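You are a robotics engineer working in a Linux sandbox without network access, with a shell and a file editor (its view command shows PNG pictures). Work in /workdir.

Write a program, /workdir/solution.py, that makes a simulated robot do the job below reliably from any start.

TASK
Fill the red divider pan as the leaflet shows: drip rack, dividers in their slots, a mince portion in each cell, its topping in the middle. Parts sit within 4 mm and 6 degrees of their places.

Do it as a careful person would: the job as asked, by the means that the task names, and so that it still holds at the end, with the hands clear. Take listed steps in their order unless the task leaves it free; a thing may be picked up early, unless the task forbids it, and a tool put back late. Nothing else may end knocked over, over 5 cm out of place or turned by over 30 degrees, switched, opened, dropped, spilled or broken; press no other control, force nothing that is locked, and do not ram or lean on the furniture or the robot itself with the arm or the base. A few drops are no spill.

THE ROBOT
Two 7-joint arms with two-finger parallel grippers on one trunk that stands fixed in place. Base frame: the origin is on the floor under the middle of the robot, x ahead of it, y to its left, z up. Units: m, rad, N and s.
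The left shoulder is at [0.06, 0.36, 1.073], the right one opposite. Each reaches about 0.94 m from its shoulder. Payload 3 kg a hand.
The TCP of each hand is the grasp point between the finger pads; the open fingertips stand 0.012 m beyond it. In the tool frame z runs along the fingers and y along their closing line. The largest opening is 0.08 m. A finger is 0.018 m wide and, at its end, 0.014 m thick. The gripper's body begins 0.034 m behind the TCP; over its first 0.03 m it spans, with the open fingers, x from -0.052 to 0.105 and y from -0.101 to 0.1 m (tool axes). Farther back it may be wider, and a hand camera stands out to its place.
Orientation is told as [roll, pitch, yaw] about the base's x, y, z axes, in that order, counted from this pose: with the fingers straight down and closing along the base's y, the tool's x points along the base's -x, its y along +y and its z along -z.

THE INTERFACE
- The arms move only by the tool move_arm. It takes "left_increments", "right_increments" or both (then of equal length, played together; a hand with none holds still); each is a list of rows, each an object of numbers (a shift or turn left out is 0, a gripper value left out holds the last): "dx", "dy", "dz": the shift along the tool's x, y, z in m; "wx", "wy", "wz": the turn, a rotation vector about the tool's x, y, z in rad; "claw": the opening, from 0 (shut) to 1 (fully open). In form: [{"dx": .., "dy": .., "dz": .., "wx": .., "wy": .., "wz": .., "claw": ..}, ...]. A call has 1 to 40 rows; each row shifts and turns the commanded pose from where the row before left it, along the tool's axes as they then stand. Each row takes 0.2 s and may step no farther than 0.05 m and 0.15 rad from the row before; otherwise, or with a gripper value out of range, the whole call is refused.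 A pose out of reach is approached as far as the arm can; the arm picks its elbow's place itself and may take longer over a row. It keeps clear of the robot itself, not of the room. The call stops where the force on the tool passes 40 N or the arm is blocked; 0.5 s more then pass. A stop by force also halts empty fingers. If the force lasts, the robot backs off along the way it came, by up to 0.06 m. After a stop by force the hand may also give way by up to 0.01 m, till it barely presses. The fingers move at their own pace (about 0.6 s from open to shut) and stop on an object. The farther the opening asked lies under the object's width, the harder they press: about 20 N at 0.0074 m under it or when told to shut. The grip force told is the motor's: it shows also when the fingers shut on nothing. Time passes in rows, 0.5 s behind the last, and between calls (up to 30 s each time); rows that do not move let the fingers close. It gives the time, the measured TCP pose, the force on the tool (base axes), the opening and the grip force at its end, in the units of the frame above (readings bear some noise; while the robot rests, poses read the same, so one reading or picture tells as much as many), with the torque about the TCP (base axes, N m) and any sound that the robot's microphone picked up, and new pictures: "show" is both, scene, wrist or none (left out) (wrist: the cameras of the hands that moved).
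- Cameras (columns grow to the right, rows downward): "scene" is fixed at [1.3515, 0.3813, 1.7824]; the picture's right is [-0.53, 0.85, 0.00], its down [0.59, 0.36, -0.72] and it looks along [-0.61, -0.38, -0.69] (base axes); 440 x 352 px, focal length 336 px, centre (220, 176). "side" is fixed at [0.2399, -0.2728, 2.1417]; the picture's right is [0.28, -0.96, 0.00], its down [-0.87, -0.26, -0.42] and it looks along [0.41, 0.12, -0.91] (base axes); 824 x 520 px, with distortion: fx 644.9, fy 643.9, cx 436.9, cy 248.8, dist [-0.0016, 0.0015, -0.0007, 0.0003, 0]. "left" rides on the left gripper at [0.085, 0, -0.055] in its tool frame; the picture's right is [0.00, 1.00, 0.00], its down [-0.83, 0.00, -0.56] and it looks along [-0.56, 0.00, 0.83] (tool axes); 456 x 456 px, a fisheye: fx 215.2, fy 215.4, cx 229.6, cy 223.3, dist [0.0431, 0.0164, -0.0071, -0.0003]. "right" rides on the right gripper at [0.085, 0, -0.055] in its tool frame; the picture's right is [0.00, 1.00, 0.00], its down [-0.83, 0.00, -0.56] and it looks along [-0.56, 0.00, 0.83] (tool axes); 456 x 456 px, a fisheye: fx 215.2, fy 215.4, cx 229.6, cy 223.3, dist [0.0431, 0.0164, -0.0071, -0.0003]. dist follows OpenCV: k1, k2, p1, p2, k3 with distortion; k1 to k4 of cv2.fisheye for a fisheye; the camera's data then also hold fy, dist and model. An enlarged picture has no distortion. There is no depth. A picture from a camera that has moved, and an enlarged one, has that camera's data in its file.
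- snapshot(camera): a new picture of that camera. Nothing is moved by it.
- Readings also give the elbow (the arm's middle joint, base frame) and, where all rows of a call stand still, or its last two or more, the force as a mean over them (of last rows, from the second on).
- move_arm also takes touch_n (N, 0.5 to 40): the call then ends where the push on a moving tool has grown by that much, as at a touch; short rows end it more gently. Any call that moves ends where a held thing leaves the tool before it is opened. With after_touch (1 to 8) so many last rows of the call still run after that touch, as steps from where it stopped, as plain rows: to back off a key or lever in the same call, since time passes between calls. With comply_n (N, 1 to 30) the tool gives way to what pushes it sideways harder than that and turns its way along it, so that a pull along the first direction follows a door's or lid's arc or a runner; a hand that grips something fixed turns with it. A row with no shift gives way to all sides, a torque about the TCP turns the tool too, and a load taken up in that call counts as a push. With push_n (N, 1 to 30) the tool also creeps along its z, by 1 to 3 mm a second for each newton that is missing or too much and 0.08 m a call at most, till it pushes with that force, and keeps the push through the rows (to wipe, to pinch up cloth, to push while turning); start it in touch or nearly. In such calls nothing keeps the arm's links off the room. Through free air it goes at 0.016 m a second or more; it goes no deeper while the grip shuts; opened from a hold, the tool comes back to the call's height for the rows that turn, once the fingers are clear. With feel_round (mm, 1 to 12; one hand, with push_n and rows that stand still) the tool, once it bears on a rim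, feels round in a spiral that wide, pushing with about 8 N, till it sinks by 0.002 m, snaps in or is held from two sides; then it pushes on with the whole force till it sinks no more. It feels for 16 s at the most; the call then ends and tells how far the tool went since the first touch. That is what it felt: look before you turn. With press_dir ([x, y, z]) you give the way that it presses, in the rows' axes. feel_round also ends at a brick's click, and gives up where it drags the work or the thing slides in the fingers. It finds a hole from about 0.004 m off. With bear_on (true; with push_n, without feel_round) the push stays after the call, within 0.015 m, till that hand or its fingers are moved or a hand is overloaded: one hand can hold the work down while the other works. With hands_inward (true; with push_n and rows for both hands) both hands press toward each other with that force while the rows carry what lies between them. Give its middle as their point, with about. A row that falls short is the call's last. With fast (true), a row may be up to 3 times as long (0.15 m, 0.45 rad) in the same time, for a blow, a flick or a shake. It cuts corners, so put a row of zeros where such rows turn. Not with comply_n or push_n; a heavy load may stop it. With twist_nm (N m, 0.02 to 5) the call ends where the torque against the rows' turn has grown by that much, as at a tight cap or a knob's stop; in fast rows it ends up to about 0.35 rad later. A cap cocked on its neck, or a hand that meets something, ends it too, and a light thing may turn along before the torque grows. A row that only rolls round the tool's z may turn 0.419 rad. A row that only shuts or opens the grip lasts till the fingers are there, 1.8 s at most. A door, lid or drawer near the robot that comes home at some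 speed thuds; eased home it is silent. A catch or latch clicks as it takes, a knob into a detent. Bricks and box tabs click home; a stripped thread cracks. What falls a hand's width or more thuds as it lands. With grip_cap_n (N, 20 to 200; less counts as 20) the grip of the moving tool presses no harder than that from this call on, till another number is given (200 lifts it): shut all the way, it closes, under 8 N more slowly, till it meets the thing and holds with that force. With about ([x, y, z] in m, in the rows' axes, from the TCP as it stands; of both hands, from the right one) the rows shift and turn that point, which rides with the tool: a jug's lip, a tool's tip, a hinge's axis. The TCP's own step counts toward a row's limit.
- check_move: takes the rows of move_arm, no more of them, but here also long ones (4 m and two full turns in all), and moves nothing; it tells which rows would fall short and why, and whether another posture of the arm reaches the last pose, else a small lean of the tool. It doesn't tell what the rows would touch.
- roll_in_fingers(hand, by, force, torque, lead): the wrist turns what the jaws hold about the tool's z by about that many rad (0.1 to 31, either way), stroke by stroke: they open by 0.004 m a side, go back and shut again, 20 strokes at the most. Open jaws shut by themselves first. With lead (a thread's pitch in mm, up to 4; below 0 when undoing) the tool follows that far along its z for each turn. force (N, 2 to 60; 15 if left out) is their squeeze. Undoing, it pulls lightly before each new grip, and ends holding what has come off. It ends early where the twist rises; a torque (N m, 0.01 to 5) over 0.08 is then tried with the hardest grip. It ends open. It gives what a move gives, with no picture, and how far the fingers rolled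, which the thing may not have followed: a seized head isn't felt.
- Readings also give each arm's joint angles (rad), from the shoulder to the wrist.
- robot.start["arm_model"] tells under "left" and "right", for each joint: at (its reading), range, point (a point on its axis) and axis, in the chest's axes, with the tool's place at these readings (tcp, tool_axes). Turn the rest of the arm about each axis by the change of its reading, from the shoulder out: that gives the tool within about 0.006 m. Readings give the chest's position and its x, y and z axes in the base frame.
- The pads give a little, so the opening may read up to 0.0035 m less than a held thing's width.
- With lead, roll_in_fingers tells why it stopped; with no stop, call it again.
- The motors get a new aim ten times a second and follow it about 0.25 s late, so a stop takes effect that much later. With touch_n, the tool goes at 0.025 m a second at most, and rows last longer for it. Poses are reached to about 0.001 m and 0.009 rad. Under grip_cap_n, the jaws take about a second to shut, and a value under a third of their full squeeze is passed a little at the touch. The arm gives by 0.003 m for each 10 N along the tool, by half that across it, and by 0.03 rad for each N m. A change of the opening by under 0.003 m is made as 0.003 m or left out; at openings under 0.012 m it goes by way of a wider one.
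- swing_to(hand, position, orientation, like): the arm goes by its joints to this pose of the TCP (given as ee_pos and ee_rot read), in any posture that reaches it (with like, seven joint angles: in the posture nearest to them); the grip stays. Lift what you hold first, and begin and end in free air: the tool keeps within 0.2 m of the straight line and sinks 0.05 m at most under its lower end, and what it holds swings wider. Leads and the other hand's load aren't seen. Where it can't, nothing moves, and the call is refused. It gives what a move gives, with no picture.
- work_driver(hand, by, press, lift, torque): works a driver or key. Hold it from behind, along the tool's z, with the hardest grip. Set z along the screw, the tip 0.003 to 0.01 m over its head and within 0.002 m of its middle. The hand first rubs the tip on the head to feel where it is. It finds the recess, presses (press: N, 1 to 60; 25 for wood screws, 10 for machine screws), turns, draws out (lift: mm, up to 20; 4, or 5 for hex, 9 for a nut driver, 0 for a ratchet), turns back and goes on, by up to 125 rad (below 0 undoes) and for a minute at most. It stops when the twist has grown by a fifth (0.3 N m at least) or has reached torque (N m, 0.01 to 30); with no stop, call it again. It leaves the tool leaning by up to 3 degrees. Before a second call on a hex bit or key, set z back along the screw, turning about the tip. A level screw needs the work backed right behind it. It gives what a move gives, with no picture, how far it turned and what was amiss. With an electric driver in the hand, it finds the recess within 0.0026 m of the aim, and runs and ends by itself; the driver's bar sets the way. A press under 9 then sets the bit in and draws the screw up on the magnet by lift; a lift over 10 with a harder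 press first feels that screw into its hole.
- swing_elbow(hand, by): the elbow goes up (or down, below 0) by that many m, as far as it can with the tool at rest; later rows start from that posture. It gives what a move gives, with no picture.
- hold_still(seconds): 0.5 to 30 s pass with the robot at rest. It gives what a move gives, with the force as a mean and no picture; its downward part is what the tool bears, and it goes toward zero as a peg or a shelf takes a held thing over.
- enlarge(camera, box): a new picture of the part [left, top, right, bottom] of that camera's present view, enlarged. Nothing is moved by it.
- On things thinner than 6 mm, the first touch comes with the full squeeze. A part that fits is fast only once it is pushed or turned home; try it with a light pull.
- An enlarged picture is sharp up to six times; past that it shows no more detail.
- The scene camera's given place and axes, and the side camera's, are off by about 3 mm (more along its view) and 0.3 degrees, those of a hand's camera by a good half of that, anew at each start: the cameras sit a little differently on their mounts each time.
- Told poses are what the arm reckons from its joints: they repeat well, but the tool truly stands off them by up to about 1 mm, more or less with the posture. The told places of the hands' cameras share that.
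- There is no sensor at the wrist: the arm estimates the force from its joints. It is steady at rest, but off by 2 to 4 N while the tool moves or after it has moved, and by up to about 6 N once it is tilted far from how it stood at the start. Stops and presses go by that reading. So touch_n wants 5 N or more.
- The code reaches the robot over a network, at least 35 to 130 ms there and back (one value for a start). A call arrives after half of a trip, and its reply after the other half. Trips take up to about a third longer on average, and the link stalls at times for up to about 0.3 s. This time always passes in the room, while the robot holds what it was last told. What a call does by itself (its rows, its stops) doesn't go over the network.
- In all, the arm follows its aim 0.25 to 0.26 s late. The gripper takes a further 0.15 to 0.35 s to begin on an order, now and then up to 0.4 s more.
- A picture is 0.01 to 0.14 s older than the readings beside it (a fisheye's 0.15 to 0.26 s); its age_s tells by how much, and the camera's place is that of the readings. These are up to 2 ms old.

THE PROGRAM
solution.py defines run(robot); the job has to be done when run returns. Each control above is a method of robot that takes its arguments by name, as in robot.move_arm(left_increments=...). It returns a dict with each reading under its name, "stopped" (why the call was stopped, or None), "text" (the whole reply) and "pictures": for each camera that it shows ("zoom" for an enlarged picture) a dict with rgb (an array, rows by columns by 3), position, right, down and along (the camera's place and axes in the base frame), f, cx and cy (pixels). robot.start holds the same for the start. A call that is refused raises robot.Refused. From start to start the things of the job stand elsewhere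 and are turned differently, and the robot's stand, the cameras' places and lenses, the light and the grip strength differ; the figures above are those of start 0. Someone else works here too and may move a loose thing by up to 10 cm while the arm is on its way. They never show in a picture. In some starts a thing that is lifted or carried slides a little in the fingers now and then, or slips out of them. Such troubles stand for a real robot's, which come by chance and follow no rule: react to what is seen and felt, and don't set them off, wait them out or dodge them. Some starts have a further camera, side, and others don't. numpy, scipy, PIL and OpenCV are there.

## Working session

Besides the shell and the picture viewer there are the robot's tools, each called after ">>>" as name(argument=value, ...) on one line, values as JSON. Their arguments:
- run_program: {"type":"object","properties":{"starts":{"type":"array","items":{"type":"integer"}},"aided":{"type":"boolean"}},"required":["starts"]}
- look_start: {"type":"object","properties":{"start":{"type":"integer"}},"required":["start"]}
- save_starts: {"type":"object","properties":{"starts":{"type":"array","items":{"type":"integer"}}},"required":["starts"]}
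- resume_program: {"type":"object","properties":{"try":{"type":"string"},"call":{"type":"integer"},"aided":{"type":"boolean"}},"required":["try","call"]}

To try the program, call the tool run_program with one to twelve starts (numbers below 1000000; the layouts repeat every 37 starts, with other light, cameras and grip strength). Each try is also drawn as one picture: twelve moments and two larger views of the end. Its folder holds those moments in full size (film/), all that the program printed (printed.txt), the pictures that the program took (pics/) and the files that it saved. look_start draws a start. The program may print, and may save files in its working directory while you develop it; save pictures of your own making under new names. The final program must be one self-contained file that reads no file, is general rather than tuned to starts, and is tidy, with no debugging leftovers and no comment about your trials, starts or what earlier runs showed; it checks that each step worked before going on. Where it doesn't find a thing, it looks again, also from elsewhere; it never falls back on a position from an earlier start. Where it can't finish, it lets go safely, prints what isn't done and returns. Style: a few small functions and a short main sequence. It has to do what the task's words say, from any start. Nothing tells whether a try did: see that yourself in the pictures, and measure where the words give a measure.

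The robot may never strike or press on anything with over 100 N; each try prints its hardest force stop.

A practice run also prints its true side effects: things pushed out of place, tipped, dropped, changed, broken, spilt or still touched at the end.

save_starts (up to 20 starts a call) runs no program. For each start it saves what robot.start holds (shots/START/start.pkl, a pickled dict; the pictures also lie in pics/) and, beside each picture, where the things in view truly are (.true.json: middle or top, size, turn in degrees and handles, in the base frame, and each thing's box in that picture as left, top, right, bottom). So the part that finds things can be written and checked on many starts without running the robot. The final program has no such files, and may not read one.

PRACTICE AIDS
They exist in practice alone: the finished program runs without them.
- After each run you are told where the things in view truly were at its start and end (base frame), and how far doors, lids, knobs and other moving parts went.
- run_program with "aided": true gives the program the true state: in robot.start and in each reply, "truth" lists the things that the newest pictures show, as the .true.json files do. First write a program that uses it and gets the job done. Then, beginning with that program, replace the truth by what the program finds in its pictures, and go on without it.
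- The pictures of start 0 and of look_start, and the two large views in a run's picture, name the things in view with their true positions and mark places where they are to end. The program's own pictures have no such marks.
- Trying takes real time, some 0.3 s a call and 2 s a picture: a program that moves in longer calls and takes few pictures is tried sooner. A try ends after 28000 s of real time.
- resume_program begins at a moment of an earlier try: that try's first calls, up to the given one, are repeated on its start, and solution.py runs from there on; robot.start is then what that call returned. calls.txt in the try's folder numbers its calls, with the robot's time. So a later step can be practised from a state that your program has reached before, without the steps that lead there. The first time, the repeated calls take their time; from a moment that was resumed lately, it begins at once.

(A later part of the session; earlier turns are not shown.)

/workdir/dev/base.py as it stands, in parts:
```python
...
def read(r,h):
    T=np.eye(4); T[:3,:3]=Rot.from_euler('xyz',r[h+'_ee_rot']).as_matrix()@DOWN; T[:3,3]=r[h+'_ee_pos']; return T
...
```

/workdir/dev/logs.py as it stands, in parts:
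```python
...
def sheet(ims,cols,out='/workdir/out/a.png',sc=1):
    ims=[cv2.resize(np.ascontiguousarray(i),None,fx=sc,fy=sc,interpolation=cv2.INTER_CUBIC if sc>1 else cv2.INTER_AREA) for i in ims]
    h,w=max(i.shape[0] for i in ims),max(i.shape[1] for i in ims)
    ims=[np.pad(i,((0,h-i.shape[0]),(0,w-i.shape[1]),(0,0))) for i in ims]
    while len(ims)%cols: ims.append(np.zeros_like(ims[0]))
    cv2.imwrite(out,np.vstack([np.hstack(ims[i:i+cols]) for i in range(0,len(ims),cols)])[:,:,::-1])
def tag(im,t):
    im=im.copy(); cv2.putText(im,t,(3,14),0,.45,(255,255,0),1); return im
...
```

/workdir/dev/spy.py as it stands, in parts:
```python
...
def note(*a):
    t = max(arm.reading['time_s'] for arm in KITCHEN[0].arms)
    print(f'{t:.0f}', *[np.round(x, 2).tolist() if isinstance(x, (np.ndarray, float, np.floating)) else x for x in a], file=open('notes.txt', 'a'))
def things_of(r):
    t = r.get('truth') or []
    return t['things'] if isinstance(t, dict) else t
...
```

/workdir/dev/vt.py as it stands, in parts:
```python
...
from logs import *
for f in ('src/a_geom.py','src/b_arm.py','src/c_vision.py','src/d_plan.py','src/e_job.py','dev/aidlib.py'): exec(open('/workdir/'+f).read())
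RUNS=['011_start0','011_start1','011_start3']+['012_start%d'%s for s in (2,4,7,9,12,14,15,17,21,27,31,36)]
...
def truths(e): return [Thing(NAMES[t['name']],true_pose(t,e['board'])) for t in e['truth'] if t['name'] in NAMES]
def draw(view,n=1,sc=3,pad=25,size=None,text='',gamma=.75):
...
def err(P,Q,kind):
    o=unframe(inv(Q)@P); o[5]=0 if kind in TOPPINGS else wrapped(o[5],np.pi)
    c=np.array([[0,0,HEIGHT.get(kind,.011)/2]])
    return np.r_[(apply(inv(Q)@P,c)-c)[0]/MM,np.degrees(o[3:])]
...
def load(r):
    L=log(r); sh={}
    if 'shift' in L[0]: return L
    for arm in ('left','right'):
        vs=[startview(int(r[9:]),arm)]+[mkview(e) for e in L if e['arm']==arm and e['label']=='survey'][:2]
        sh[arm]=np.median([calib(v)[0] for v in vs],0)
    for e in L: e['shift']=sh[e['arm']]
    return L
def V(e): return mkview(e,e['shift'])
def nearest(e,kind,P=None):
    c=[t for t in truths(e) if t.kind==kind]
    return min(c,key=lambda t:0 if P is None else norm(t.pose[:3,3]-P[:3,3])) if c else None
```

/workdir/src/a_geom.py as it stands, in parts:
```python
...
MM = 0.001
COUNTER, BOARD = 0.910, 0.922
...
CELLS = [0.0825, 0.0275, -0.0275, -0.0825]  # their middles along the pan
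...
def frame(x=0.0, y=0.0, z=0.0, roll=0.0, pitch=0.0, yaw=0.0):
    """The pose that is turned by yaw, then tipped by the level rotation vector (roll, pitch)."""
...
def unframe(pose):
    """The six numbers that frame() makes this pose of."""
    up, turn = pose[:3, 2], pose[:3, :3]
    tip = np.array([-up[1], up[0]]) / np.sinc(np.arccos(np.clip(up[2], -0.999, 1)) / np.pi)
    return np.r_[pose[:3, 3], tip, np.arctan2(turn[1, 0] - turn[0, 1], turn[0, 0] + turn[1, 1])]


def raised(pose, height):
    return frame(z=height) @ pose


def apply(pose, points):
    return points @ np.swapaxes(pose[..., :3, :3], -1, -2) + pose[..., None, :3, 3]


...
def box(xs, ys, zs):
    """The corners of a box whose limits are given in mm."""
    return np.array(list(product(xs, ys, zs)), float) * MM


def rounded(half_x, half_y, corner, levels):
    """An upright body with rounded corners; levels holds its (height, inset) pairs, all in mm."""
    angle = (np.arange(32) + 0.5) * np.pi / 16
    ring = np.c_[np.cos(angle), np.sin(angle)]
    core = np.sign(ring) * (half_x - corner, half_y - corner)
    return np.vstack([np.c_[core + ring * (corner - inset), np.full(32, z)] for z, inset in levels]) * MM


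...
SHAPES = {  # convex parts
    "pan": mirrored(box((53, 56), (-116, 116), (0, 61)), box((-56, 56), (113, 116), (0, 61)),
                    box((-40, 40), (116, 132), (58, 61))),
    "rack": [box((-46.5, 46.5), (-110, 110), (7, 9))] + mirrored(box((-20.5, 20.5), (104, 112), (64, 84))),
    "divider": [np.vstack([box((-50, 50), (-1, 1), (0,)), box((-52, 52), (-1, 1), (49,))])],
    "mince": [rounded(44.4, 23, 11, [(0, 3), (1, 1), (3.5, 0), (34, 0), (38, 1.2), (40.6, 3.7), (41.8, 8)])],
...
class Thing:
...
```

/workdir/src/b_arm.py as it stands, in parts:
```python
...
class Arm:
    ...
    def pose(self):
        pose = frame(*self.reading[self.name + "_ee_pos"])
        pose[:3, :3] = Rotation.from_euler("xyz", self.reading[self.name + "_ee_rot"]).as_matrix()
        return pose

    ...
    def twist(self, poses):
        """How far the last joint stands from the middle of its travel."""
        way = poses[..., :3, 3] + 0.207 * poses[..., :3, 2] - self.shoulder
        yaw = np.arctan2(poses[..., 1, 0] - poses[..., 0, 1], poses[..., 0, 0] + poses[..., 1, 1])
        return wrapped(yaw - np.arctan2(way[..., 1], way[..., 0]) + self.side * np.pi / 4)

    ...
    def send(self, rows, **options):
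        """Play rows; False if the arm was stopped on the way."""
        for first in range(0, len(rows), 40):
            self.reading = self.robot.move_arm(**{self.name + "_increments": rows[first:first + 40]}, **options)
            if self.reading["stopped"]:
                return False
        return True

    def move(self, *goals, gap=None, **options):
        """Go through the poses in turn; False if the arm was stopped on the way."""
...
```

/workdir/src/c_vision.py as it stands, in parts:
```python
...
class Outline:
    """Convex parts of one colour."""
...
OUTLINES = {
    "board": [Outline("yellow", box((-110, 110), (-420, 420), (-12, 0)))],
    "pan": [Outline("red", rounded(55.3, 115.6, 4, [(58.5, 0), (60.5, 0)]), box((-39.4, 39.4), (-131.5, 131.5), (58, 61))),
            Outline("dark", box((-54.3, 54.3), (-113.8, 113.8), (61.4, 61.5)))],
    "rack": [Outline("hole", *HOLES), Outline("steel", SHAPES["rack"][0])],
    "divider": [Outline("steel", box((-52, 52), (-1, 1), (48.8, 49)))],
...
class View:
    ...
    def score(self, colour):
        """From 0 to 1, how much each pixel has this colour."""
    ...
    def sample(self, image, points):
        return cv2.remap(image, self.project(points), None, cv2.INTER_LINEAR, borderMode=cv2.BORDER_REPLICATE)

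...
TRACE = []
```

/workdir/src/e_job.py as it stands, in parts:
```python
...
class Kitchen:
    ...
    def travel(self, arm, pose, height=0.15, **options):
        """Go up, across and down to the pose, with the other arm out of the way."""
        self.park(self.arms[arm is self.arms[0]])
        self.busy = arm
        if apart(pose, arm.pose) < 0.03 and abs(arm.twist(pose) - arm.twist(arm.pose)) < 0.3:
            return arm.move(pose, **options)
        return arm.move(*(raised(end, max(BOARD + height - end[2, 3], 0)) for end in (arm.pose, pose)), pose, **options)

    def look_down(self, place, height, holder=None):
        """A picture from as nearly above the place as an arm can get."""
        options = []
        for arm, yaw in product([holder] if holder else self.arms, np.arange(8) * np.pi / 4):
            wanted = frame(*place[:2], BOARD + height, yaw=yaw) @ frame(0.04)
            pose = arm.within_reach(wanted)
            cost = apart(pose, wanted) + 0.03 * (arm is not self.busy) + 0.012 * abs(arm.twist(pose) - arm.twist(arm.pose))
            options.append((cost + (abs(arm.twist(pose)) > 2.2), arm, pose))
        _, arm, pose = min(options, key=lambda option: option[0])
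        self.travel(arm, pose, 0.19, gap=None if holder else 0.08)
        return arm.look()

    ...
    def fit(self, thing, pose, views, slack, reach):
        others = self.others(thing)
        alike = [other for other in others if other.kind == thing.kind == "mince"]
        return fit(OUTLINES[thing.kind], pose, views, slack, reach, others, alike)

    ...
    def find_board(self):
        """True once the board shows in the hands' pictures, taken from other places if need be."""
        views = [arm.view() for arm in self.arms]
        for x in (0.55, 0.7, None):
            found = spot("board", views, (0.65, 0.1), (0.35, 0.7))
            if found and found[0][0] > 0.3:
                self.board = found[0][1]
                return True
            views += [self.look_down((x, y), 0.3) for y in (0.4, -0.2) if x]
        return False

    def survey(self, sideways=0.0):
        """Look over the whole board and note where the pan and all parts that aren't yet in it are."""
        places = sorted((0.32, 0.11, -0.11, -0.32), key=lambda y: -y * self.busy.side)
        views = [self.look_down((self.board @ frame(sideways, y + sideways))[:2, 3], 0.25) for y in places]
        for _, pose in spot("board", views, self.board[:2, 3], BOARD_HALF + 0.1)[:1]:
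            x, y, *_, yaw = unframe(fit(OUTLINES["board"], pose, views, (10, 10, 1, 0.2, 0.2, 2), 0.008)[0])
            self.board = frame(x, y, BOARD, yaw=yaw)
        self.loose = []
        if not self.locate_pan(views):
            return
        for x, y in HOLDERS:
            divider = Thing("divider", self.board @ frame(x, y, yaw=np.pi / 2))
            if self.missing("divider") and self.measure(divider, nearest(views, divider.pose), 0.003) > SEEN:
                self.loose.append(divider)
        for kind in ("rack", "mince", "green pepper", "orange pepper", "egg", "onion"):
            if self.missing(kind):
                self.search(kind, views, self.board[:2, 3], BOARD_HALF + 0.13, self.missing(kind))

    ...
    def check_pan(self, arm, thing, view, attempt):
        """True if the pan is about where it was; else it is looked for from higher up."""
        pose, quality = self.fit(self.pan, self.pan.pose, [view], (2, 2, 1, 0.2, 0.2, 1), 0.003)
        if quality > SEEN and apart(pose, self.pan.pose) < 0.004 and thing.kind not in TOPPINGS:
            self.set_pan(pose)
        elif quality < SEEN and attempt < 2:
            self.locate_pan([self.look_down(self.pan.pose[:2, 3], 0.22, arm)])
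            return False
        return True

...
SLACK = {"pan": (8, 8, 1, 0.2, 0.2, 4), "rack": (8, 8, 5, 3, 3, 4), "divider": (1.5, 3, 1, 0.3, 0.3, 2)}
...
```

View /workdir/out/a.png

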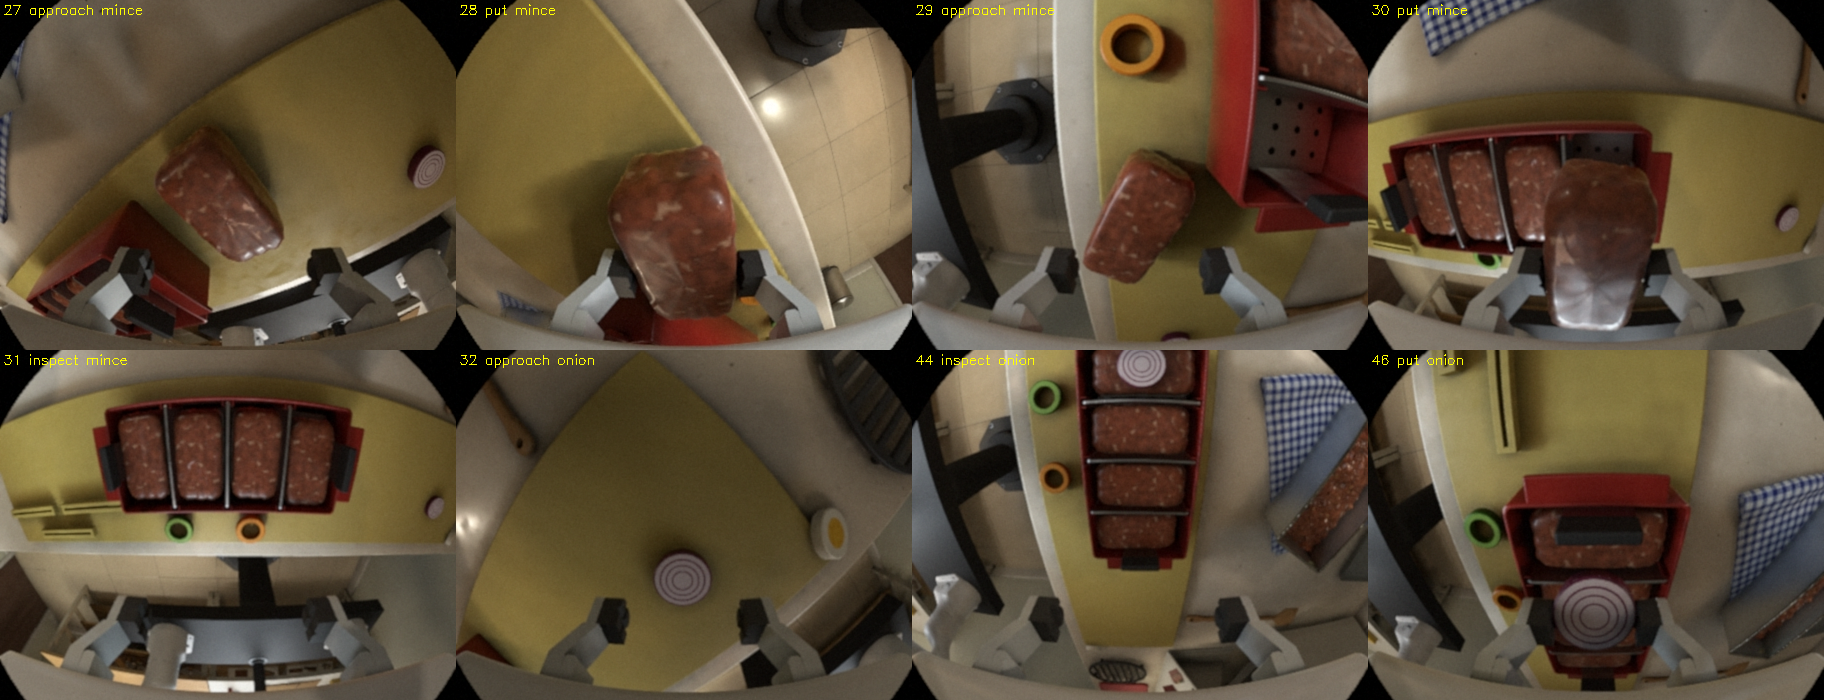

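```bash
cd /workdir; cat > /tmp/u1.py <<'E'
exec(open('/workdir/dev/vt.py').read())
L=load('014_start0'); ims=[]
e=L[31]; v=V(e)
T=truths(e); 
m=min([t for t in T if t.kind=='mince'],key=lambda t:t.pose[1,3])
others=[Thing(k,p) for k,p in e['things']]
print([(t.kind) for t in others])
for start in (frame(0.006)@m.pose, m.pose):
    TRACE.clear()
    oth=[t for t in others]
    P,q=fit(OUTLINES['mince'],start,[v],(4,3,1,1,1,3),.004,oth,[t for t in oth if t.kind=='mince'])
    print(err(P,m.pose,'mince'),q); ims.append(draw(v,size=450))
c=np.s_[40:190,100:380]
ims.append(cv2.resize((255*(v.lens['rgb'][c]/255.)**.6).astype(np.uint8),None,fx=3,fy=3,interpolation=cv2.INTER_CUBIC))
s=[np.dstack([(v.score('mince')[c]*255).astype(np.uint8)]*3), np.clip((v.tones[c]+(2,0,0.1))*(110,250,350),0,255).astype(np.uint8)]
ims+= [cv2.resize(i,None,fx=3,fy=3) for i in s]
sheet([np.hstack([cv2.resize(i,(420,450)) for i in ims[:2]])]+ims[2:],2)
E
python /tmp/u1.py
```

```text
['pan', 'green pepper', 'orange pepper', 'egg', 'onion', 'rack', 'divider', 'divider', 'divider', 'mince', 'mince', 'mince']
[ 4.96 -1.56  0.56  0.01  0.4   0.29] 0.5229804558089869
[-1.44 -1.94  0.55 -0.05  0.05 -0.  ] 0.5526724971636245
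```

View /workdir/out/a.png

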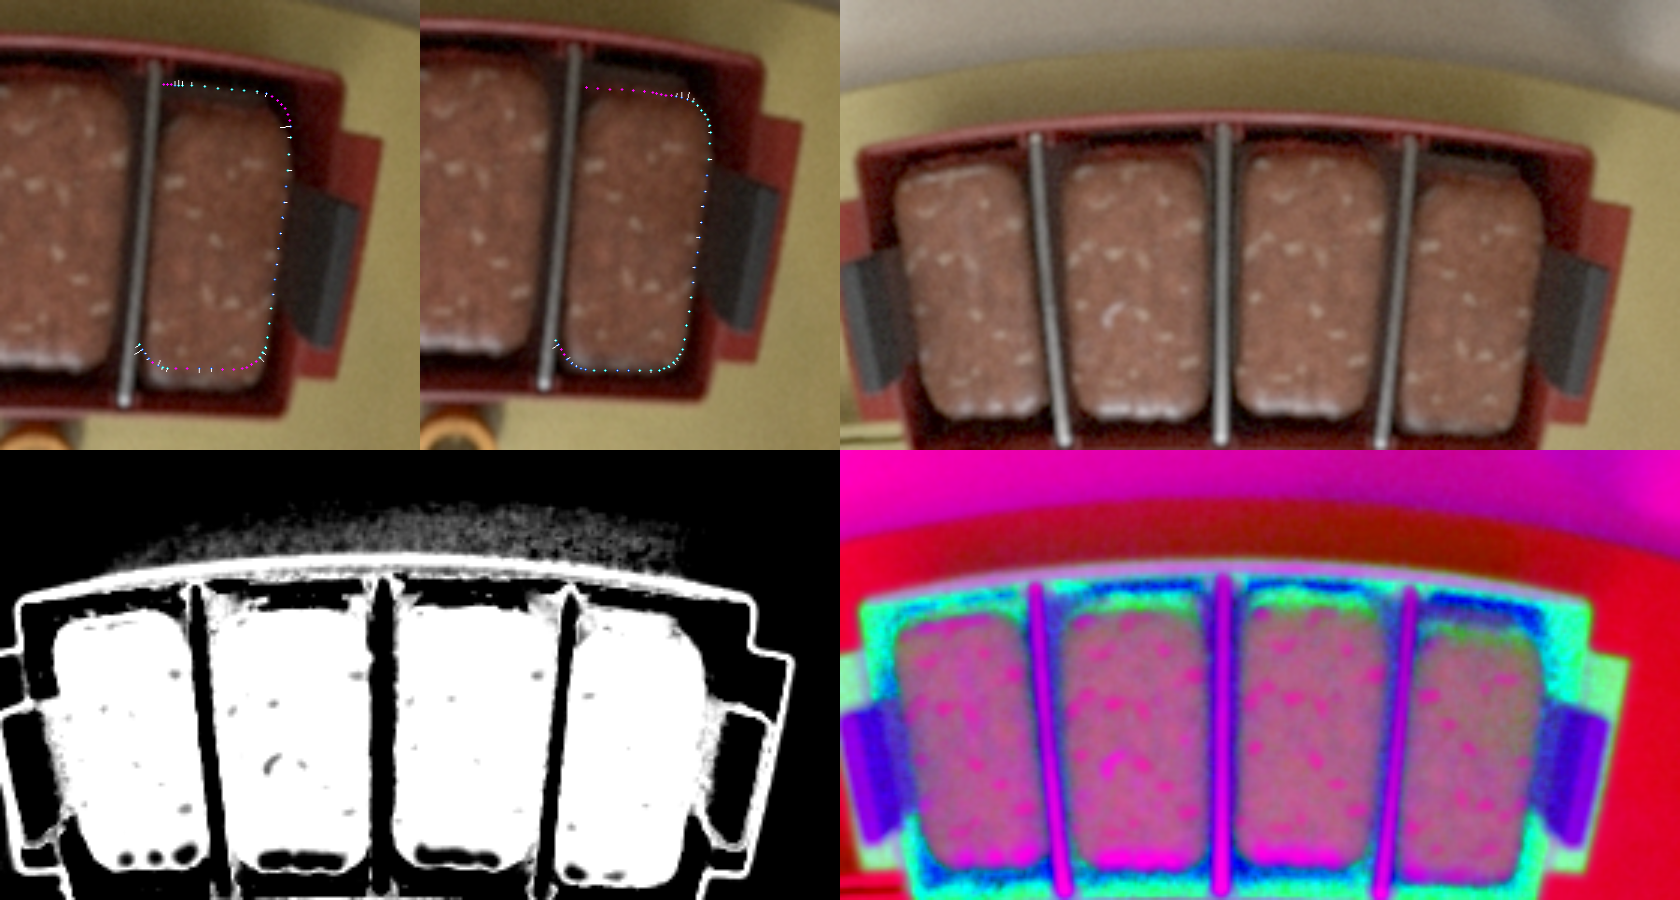

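```bash
cd /workdir; cat > /tmp/u2.py <<'E'
exec(open('/workdir/dev/vt.py').read())
L=load('014_start0'); ims=[]
for i in (32,42):
  e=L[i]; v=V(e); m=nearest(e,'onion')
  for sl in ((4,4,3,5,5,3),(8, 8, 0.7, 0.5, 0.5, 8)):
    TRACE.clear()
    P,q=fit(OUTLINES['onion'],m.pose,[v],sl,.005)
    print(err(P,m.pose,'onion'),q); ims.append(draw(v,size=350))
  print([unframe(p) for k,p in e['things'] if k=='onion'], unframe(m.pose), unframe(e['board']))
L=load('014_start5')
ims+=[tag(L[i]['pic']['rgb'][30:380,50:400],str(i)) for i in (31,37,38,39)]
sheet(ims,4)
for i in (31,37):
    print([(k,unframe(p)[[0,1,5]]) for k,p in L[i]['things'] if k in('mince','pan')])
E
python /tmp/u2.py; grep -n "37[0-9]\.\|36[89]\." runs/014_start0/calls.txt
```

```text
[ 1.21  5.1  -6.3  -6.08  5.48  0.  ] 0.8153882332036494
[-2.07  1.39 -0.38 -0.01  0.01  0.  ] 0.6282419135565345
[array([ 0.68, -0.21,  0.92, -0.  ,  0.  ,  0.01])] [ 0.69 -0.21  0.92 -0.    0.    1.45] [ 0.72  0.11  0.92 -0.    0.   -0.  ]
[-2.69 -0.62 -0.81 -0.65  0.36  0.  ] 0.8315766843470949
[-2.3  -0.09 -0.21 -0.01  0.    0.  ] 0.8403932765255281
[array([ 0.68, -0.21,  0.92, -0.  ,  0.  , -0.02])] [ 0.69 -0.21  0.92 -0.    0.    1.45] [ 0.71  0.11  0.92 -0.    0.   -0.  ]
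[('pan', array([0.74, 0.18, 0.01])), ('mince', array([ 0.77, -0.  ,  0.03])), ('mince', array([ 0.71, -0.06, -0.03])), ('mince', array([0.74, 0.27, 0.01])), ('mince', array([0.74, 0.21, 0.01]))]
[('pan', array([0.74, 0.19, 0.01])), ('mince', array([ 0.77, -0.  ,  0.03])), ('mince', array([0.74, 0.27, 0.01])), ('mince', array([0.74, 0.21, 0.01])), ('mince', array([0.74, 0.16, 0.04]))]
160:160 368.6 s move_arm
161:161 370.5 s move_arm
162:162 372.2 s move_arm
163:163 377.7 s move_arm
164:164 379.4 s move_arm
```

View /workdir/out/a.png

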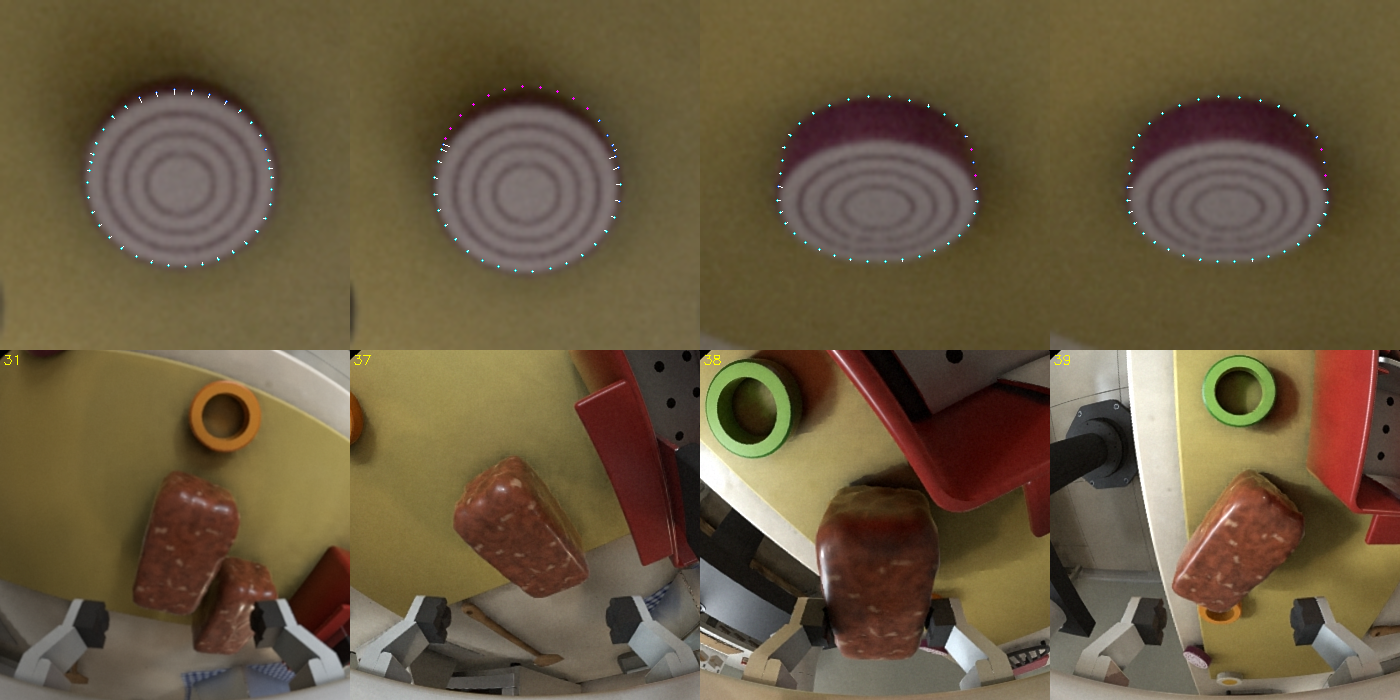

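```bash
cd /workdir; python - <<'E'
import re
s=open('src/e_job.py').read()
s=s.replace('''    def look_down(self, place, height, holder=None):
        """A picture from as nearly above the place as an arm can get."""
        options = []
        for arm, yaw in product([holder] if holder else self.arms, np.arange(8) * np.pi / 4):
            wanted = frame(*place[:2], BOARD + height, yaw=yaw) @ frame(0.04)
''','''    def look_down(self, place, height, turns=8, holder=None):
        """A picture from as nearly that high above the place as an arm gets, turned in one of so many ways."""
        options = []
        for arm, turn in product([holder] if holder else self.arms, range(turns)):
            wanted = place @ frame(z=height, yaw=2 * np.pi * turn / turns) @ frame(pitch=0.3) @ frame(0.085, 0, -0.055)
''')
s=s.replace("self.travel(arm, pose, 0.19, gap=None if holder else 0.08)","self.travel(arm, pose, height - 0.07, gap=None if holder else 0.08)")
s=s.replace("self.look_down((x, y), 0.3)","self.look_down(frame(x, y, BOARD), 0.36)")
s=s.replace("self.look_down((self.board @ frame(sideways, y + sideways))[:2, 3], 0.25)","self.look_down(self.board @ frame(sideways, y + sideways), 0.3)")
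s=s.replace("self.look_down(self.pan.pose[:2, 3], 0.22, arm)","self.look_down(self.pan.pose, 0.3, holder=arm)")
open('src/e_job.py','w').write(s)
E
cat > dev/exp1.py <<'E'


def run(robot):
    k = Kitchen(robot)
    k.arms[1].reading = k.arms[0].reading = robot.start
    k.board = frame(.715, .11, BOARD); k.pan = Thing('pan', frame(.741, .135, BOARD))
    arm = k.arms[0]
    def minces(): 
        T = things_of(k.busy.reading); return [(t['centre'], t['yaw'], t['tilt']) for t in T if t['name'] in ('red divider pan',) or t['name'] == 'mince portion' and t['centre'][1] < .07]
    for y in CELLS:
        k.look_down(k.pan.pose @ frame(0, y), .19, 2); note(k.busy.name, unframe(k.busy.pose), minces())
    arm = k.busy
    def drag(dx, dy, depth, x0):
        top = k.pan.pose @ frame(x0, -.079, .055 + .0125, yaw=np.pi / 2 if arm.twist(frame(.74, .05, 1, yaw=np.pi / 2)) ** 2 < arm.twist(frame(.74, .05, 1, yaw=-np.pi / 2)) ** 2 else -np.pi / 2)
        k.travel(arm, raised(top, .004), .12, gap=0.0); arm.send([{}] * 3); note('above', arm.pose[2, 3] * 1000, arm.reading[arm.name + '_wrist_force'])
        for d in np.arange(-2, depth + .1, 1):
            arm.move(raised(top, -d * MM)); arm.send([{}] * 3); note(' d', d, arm.pose[2, 3] * 1000, arm.reading[arm.name + '_wrist_force'])
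        arm.move(frame(dx, dy, -depth * MM) @ top); arm.send([{}] * 3); note(' dragged', (arm.pose - top)[:3, 3] * 1000, arm.reading[arm.name + '_wrist_force'])
        arm.move(raised(arm.pose, .02))
        k.look_down(k.pan.pose @ frame(0, -.0825), .19, 2); note(minces())
    drag(.006, 0, 2, -.006); drag(.005, 0, 3, 0); drag(-.005, 0, 4, 0.004)
E
cat src/a_geom.py src/c_vision.py src/b_arm.py src/d_plan.py src/e_job.py dev/aidlib.py dev/spy.py dev/exp1.py > solution.py; python -c "import solution"
```

```text
(no output)
```

>>> resume_program(try="014_start0", call=162, aided=true)

```text
start 0: the program ran to its end; ended at 465 s after 65 calls; force stops 0; side effects: none; picture: runs/015_start0/film.png
truly, at the start (base frame, m): red divider pan middle [0.74, 0.135, 0.953], turned -90.0 degrees; drip rack middle [0.765, 0.41, 0.964], turned -90.0 degrees; pan divider middle [0.673, 0.465, 0.946], turned -90.0 degrees; pan divider middle [0.673, 0.33, 0.946], turned -90.0 degrees; pan divider middle [0.63, 0.4, 0.946], turned -90.0 degrees; mince portion middle [0.765, -0.052, 0.943], turned -88.0 degrees; onion slice middle [0.685, -0.214, 0.927], turned -7.0 degrees; mince portion middle [0.765, -0.128, 0.943], turned -93.0 degrees; green pepper ring middle [0.632, 0.203, 0.927], turned 77.0 degrees; mince portion middle [0.647, -0.112, 0.943], turned 96.0 degrees; boiled egg slice middle [0.627, -0.318, 0.924], turned -17.0 degrees; mince portion middle [0.765, -0.28, 0.943], turned -91.0 degrees; orange pepper ring middle [0.632, 0.104, 0.927], turned 108.0 degrees; long yellow board middle [0.715, 0.11, 0.922], turned -90.0 degrees
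truly, at the end (base frame, m): red divider pan middle [0.741, 0.135, 0.953], turned -90.0 degrees; drip rack middle [0.742, 0.135, 0.968], turned -90.0 degrees; pan divider middle [0.741, 0.08, 0.959], turned 0.0 degrees; pan divider middle [0.741, 0.189, 0.959], turned 0.0 degrees; pan divider middle [0.742, 0.135, 0.959], turned 0.0 degrees; mince portion middle [0.739, 0.052, 0.956], turned 92.0 degrees; onion slice middle [0.685, -0.214, 0.927], turned -7.0 degrees; mince portion middle [0.74, 0.163, 0.956], turned -91.0 degrees; green pepper ring middle [0.632, 0.203, 0.927], turned 77.0 degrees; mince portion middle [0.743, 0.219, 0.956], turned -89.0 degrees; boiled egg slice middle [0.627, -0.319, 0.924], turned -17.0 degrees; mince portion middle [0.742, 0.107, 0.956], turned -91.0 degrees; orange pepper ring middle [0.632, 0.104, 0.927], turned 108.0 degrees; long yellow board middle [0.715, 0.11, 0.922], turned -90.0 degrees; loaf tin middle [1.024, 0.12, 0.948], turned -118.0 degrees; meatloaf mix middle [1.024, 0.121, 0.934]
truly, parts that move: oven door turns from 0 (shut) to 88 (open) degrees: 0 at the start, 0 to 0 on the way, 0 at the end
```

```bash
cd /workdir; cat runs/015_start0/notes.txt; python dev/logs.py 015_start0 0 1 2 3 4 5 6
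```

```text
376 left [0.68, 0.22, 1.03, -0.0, -0.3, 3.14] [([0.741, 0.135, 0.953], -90.0, 0), ([0.735, 0.052, 0.956], 92.0, 0)]
379 left [0.68, 0.16, 1.04, -0.0, -0.3, 3.14] [([0.741, 0.135, 0.953], -90.0, 0), ([0.735, 0.052, 0.956], 92.0, 0)]
382 left [0.68, 0.11, 1.03, -0.0, -0.3, 3.14] [([0.741, 0.135, 0.953], -90.0, 0), ([0.735, 0.052, 0.956], 92.0, 0)]
385 left [0.68, 0.05, 1.03, -0.0, -0.3, 3.14] [([0.741, 0.135, 0.953], -90.0, 0), ([0.735, 0.052, 0.956], 92.0, 0)]
391 above 994.1 [-0.9, 0.9, 0.1]
393  d -2.0 991.8 [-0.9, 0.1, 0.4]
395  d -1.0 989.7 [-0.9, 0.4, -0.3]
397  d 0.0 990.1 [-0.6, 0.6, -0.5]
399  d 1.0 988.6 [0.1, 0.6, 1.2]
401  d 2.0 988.4 [-0.4, 1.0, 2.6]
403  dragged [5.4, -0.3, -1.5] [-3.4, -0.2, 4.0]
410 [([0.741, 0.135, 0.953], -90.0, 0), ([0.74, 0.052, 0.956], 92.0, 0)]
415 above 992.9 [0.1, 0.2, 1.7]
417  d -2.0 991.6 [-0.7, -0.7, 1.4]
419  d -1.0 990.8 [0.0, -0.6, 1.5]
422  d 0.0 989.6 [0.0, 0.0, 1.7]
424  d 1.0 988.6 [-0.8, 0.2, 3.2]
426  d 2.0 988.3 [-1.5, 0.8, 5.1]
428  d 3.0 987.9 [-1.7, 0.9, 7.5]
430  dragged [4.6, -0.3, -1.9] [-4.2, 2.3, 9.1]
436 [([0.741, 0.135, 0.953], -90.0, 0), ([0.745, 0.052, 0.956], 92.0, 0)]
442 above 993.2 [-1.6, -0.9, 0.4]
444  d -2.0 991.9 [-1.5, -0.6, 0.9]
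446  d -1.0 990.2 [-1.7, -1.2, 0.8]
448  d 0.0 989.6 [-2.0, -0.2, 0.8]
450  d 1.0 989.0 [-2.1, 0.3, 2.2]
452  d 2.0 988.2 [-2.3, -0.9, 3.9]
454  d 3.0 987.8 [-2.1, -0.3, 6.0]
456  d 4.0 987.5 [-3.2, 1.0, 8.1]
458  dragged [-4.6, -0.5, -2.2] [0.0, 1.5, 9.4]
465 [([0.741, 0.135, 0.953], -90.0, 0), ([0.739, 0.052, 0.956], 92.0, 0)]
```

View /workdir/out/a.png

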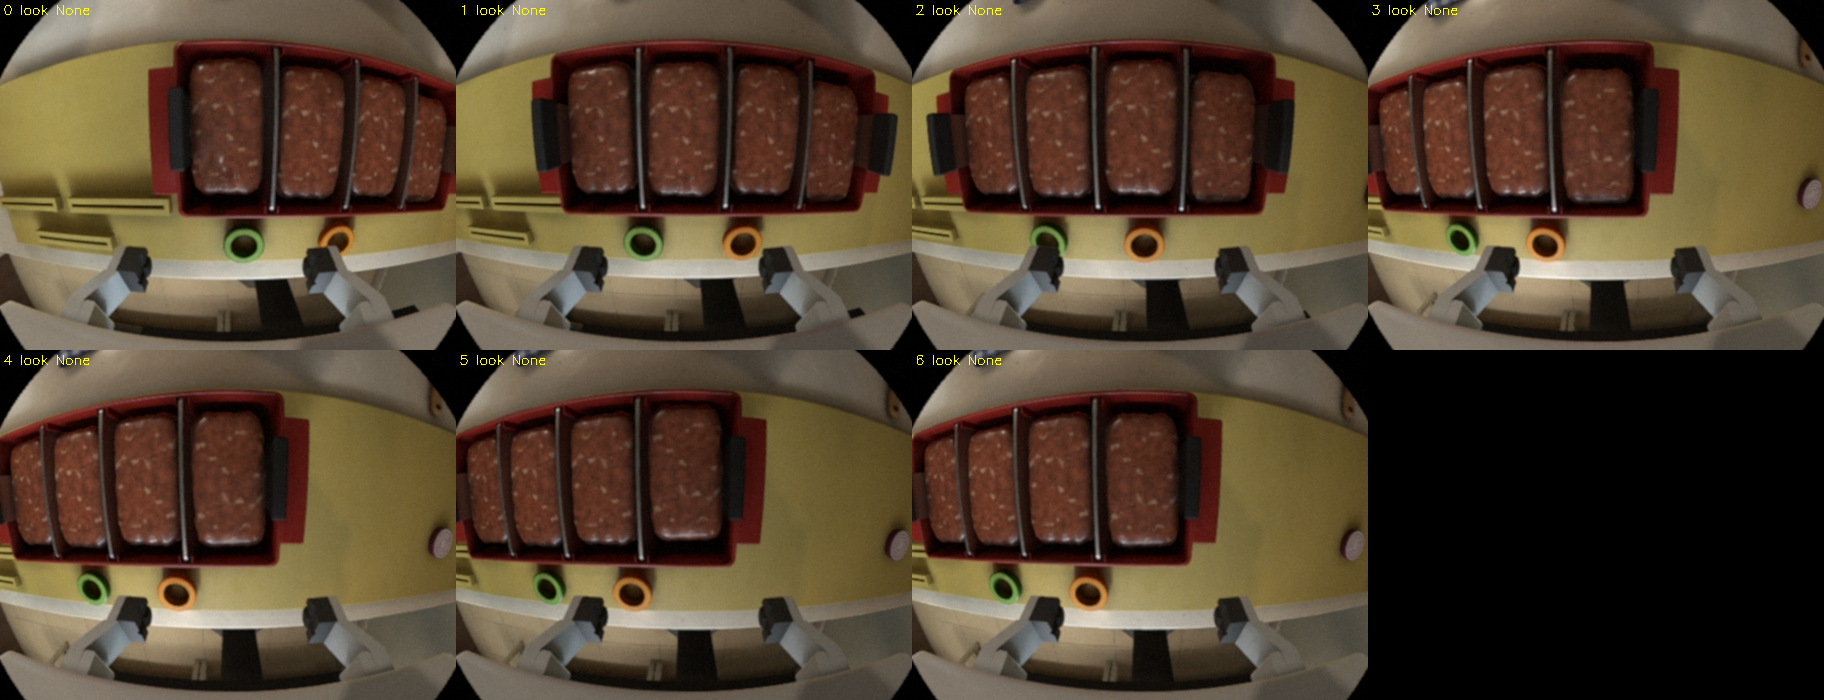

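```bash
cd /workdir; cat > /tmp/u3.py <<'E'
exec(open('/workdir/dev/vt.py').read())
L=load('015_start0'); ims=[]
DIV=[Outline("steel", box((-50, 50), (y-1, y+1), (61.3, 61.5))) for y in (54.5,0,-54.5)]
for i,e in enumerate(L):
    v=V(e); T=truths(e); pan=[t for t in T if t.kind=='pan'][0]; y=CELLS[min(i,3)]
    m=min([t for t in T if t.kind=='mince'],key=lambda t:abs(t.pose[1,3]-pan.pose[1,3]-y))
    inside=[t for t in T if t.kind in('rack','mince','divider')]
    out=[]
    for O in (OUTLINES['pan'],DIV+OUTLINES['pan']):
        P,q=fit(O,frame(.002,.002)@pan.pose,[v],SLACK['pan'],.006,[t for t in inside if t.kind!='divider']); out+=[err(P,pan.pose,'pan')[[0,1,2,5]].round(1),round(q,2)]
    print(i,*out); out=[]
    for col in ('mince','bright'):
      for dx in (-.006,0,.006):
        TRACE.clear(); oth=[t for t in inside+[pan] if t is not m]
        P,q=fit([Outline(col,*SHAPES['mince'])],pan.pose@frame(dx,y*np.sign(pan.pose[1,1]),.013),[v],(4,3,1,1,1,3),.004,oth,[t for t in oth if t.kind=='mince'])
        out+=[err(P,m.pose,'mince')[[0,1,5]].round(1),round(q,2)]
      if i in (0,1,3,5): ims.append(draw(v,size=400))
    print('  ',*out)
sheet(ims,4)
E
python /tmp/u3.py
```

```text
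0 [-1.  -0.3 -1.9  0.1] 0.86 [-0.6 -1.  -0.9 -0. ] 0.87
   [-0.6 -0.6  0.7] 0.64 [-0.3 -0.6  0.7] 0.65 [-0.2 -0.6  0.7] 0.66 [-0.1 -0.6  0.8] 0.87 [-0.1 -0.7  0.8] 0.86 [-0.1 -0.7  0.8] 0.86
1 [-1.  -0.6 -1.5  0.1] 0.87 [-0.8 -1.2 -1.2  0. ] 0.87
   [ 1.4 -1.2  0.7] 0.5 [ 1.5 -1.2  0.7] 0.5 [ 1.6 -1.3  0.7] 0.49 [ 0.3 -1.3  0.4] 0.82 [ 0.4 -1.2  0.3] 0.82 [ 0.4 -1.2  0.4] 0.82
2 [-1.  -1.9 -2.2 -0.3] 0.88 [-0.7 -0.8 -1.5 -0.1] 0.88
   [-0.   0.7  3.4] 0.34 [1.9 2.7 3.6] 0.35 [2.1 2.8 3.4] 0.36 [ 0.8 -0.7  0.4] 0.79 [ 0.8 -0.7  0.5] 0.79 [ 0.9 -0.7  0.5] 0.79
3 [-1.4 -2.1 -2.7 -0.2] 0.85 [-1.2 -0.3 -1.9 -0.1] 0.88
   [ 1.  -0.6  0. ] 0.58 [ 1.1 -0.6  0. ] 0.57 [ 5.2 -0.6  0.2] 0.42 [ 1.4 -0.4 -0.2] 0.82 [ 1.4 -0.4 -0.2] 0.83 [12.6 -0.2 -0.7] 0.5
4 [-1.2 -1.9 -2.6 -0.2] 0.85 [-1.  -0.2 -1.8 -0.2] 0.9
   [ 1.  -0.7  0. ] 0.57 [ 2.3 -0.7 -0.3] 0.55 [ 2.4 -0.7 -0.1] 0.52 [ 1.2 -0.3 -0.4] 0.78 [ 1.3 -0.3 -0.4] 0.79 [ 1.3 -0.3 -0.4] 0.77
5 [-1.3 -2.  -2.6 -0.2] 0.85 [-1.2 -0.3 -1.8 -0.1] 0.89
   [-2.  -1.1 -0.4] 0.52 [-2.  -1.1 -0.5] 0.53 [-2.  -1.2 -0.5] 0.52 [-2.1 -0.9 -0.3] 0.77 [-2.  -0.9 -0.3] 0.76 [-1.9 -0.9 -0.4] 0.76
6 [-1.2 -1.9 -2.9 -0.2] 0.83 [-0.8 -0.5 -1.7 -0.2] 0.87
   [ 1.4 -1.4  0.4] 0.5 [ 2.1 -1.2  0.4] 0.52 [ 2.2 -1.3  0.4] 0.51 [ 1.2 -1.  -0.4] 0.83 [ 1.3 -0.9 -0.4] 0.83 [ 1.3 -0.9 -0.4] 0.82
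```

View /workdir/out/a.png

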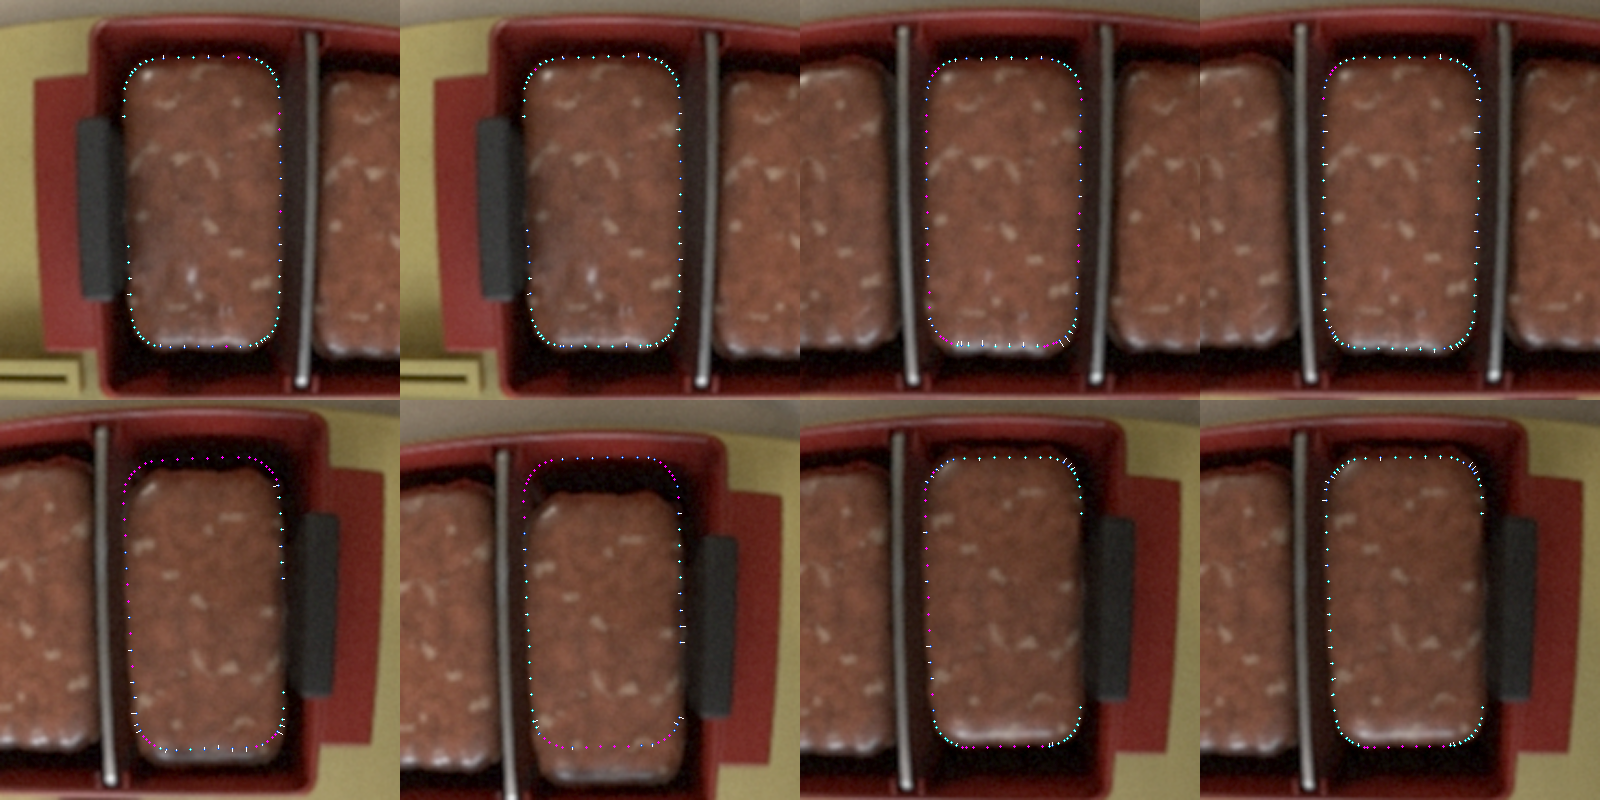

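```bash
cd /workdir; cat > /tmp/u4.py <<'E'
exec(open('/workdir/dev/vt.py').read())
L=load('015_start0'); ims=[]
for i,e in enumerate(L):
    v=V(e); T=truths(e); pan=[t for t in T if t.kind=='pan'][0]; y=CELLS[min(i,3)]
    m=min([t for t in T if t.kind=='mince'],key=lambda t:abs(t.pose[1,3]-pan.pose[1,3]-y))
    inside=[t for t in T if t.kind in('rack','mince','divider')]
    out=[]
    for shape,sl in ((SHAPES['mince'][0],(4,3,1,1,1,3)),(SHAPES['mince'][0],(4,3,5,1,1,3)),(rounded(43,22.3,11,[(36,0),(37,0)]),(4,3,1,1,1,3)),(rounded(43,22.3,11,[(36,0),(37,0)]),(4,3,3,1,1,3))):
      r=[]
      for dx in (-.006,0,.006):
        TRACE.clear(); oth=[t for t in inside+[pan] if t is not m]
        P,q=fit([Outline('bright',shape)],pan.pose@frame(dx,y*np.sign(pan.pose[1,1]),.013),[v],sl,.004,oth)
        r.append((q,err(P,m.pose,'mince')[[0,1,2,5]].round(1).tolist()))
      out+=[max(r)[1],round(max(r)[0],2)]
    print(i,*out)
E
python /tmp/u4.py
```

```text
0 [-0.1, -0.6, 1.3, 0.8] 0.87 [-0.0, -0.7, 2.0, 0.8] 0.89 [-0.1, -0.7, 2.2, 0.8] 0.83 [-0.1, -0.7, 3.4, 0.8] 0.88
1 [0.4, -1.2, 0.7, 0.3] 0.82 [0.3, -1.2, 1.1, 0.6] 0.82 [0.5, -1.3, 1.7, 0.2] 0.81 [0.5, -1.3, 2.6, 0.4] 0.82
2 [0.9, -0.5, 0.7, 0.9] 0.82 [0.8, -0.5, 1.2, 0.9] 0.83 [0.9, -0.5, 1.5, 0.9] 0.81 [1.0, -0.6, 2.7, 0.9] 0.83
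3 [1.4, -0.4, 0.9, -0.2] 0.83 [1.3, -0.4, 1.5, 0.0] 0.84 [1.4, -0.4, 2.0, -0.3] 0.83 [1.4, -0.4, 3.1, -0.1] 0.84
4 [1.3, -0.3, 0.9, -0.4] 0.79 [1.2, -0.4, 1.7, -0.0] 0.81 [1.3, -0.3, 1.5, -1.0] 0.78 [1.1, -0.4, 3.2, -0.2] 0.81
5 [-2.1, -0.9, 0.1, -0.3] 0.77 [-2.0, -0.9, 0.1, -0.4] 0.76 [-1.9, -0.7, 0.6, -0.3] 0.81 [-1.8, -0.8, 1.2, -0.4] 0.8
6 [1.3, -0.9, 0.5, -0.4] 0.83 [1.2, -1.1, 1.3, -0.0] 0.84 [1.3, -0.9, 1.5, -0.6] 0.82 [1.2, -1.1, 2.8, -0.1] 0.85
```

```bash
cd /workdir; cat > /tmp/u5.py <<'E'
exec(open('/workdir/dev/vt.py').read())
L=load('015_start0'); ims=[]
for i in (3,4,5,6):
    e=L[i]; v=V(e); T=truths(e); pan=[t for t in T if t.kind=='pan'][0]
    m=min([t for t in T if t.kind=='mince'],key=lambda t:t.pose[1,3])
    xs=np.arange(-65,65,.2)*MM; ys=np.arange(-35,35,.2)*MM
    g=np.stack(np.broadcast_arrays(xs[::-1,None],ys[::-1],.036),-1)
    P=apply(m.pose if m.pose[0,0]>0 else m.pose@frame(yaw=np.pi),g.reshape(-1,3)).reshape(g.shape)
    im=v.sample(v.lens['rgb'],P); im=(255*(im/255.)**.55).astype(np.uint8).copy()
    for x in (-44.4,44.4): cv2.line(im,(100,int((65-x)*5)),(160,int((65-x)*5)),(0,255,255),1)
    for y in (-23,23): cv2.line(im,(int((35-y)*5),300),(int((35-y)*5),350),(0,255,255),1)
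    ims.append(im); print(v.eye, m.pose[:3,3])
sheet(ims,4)
E
python /tmp/u5.py
```

```text
[0.74 0.05 1.11] [0.73 0.05 0.93]
[0.74 0.05 1.11] [0.74 0.05 0.93]
[0.74 0.05 1.11] [0.74 0.05 0.93]
[0.74 0.05 1.11] [0.74 0.05 0.93]
```

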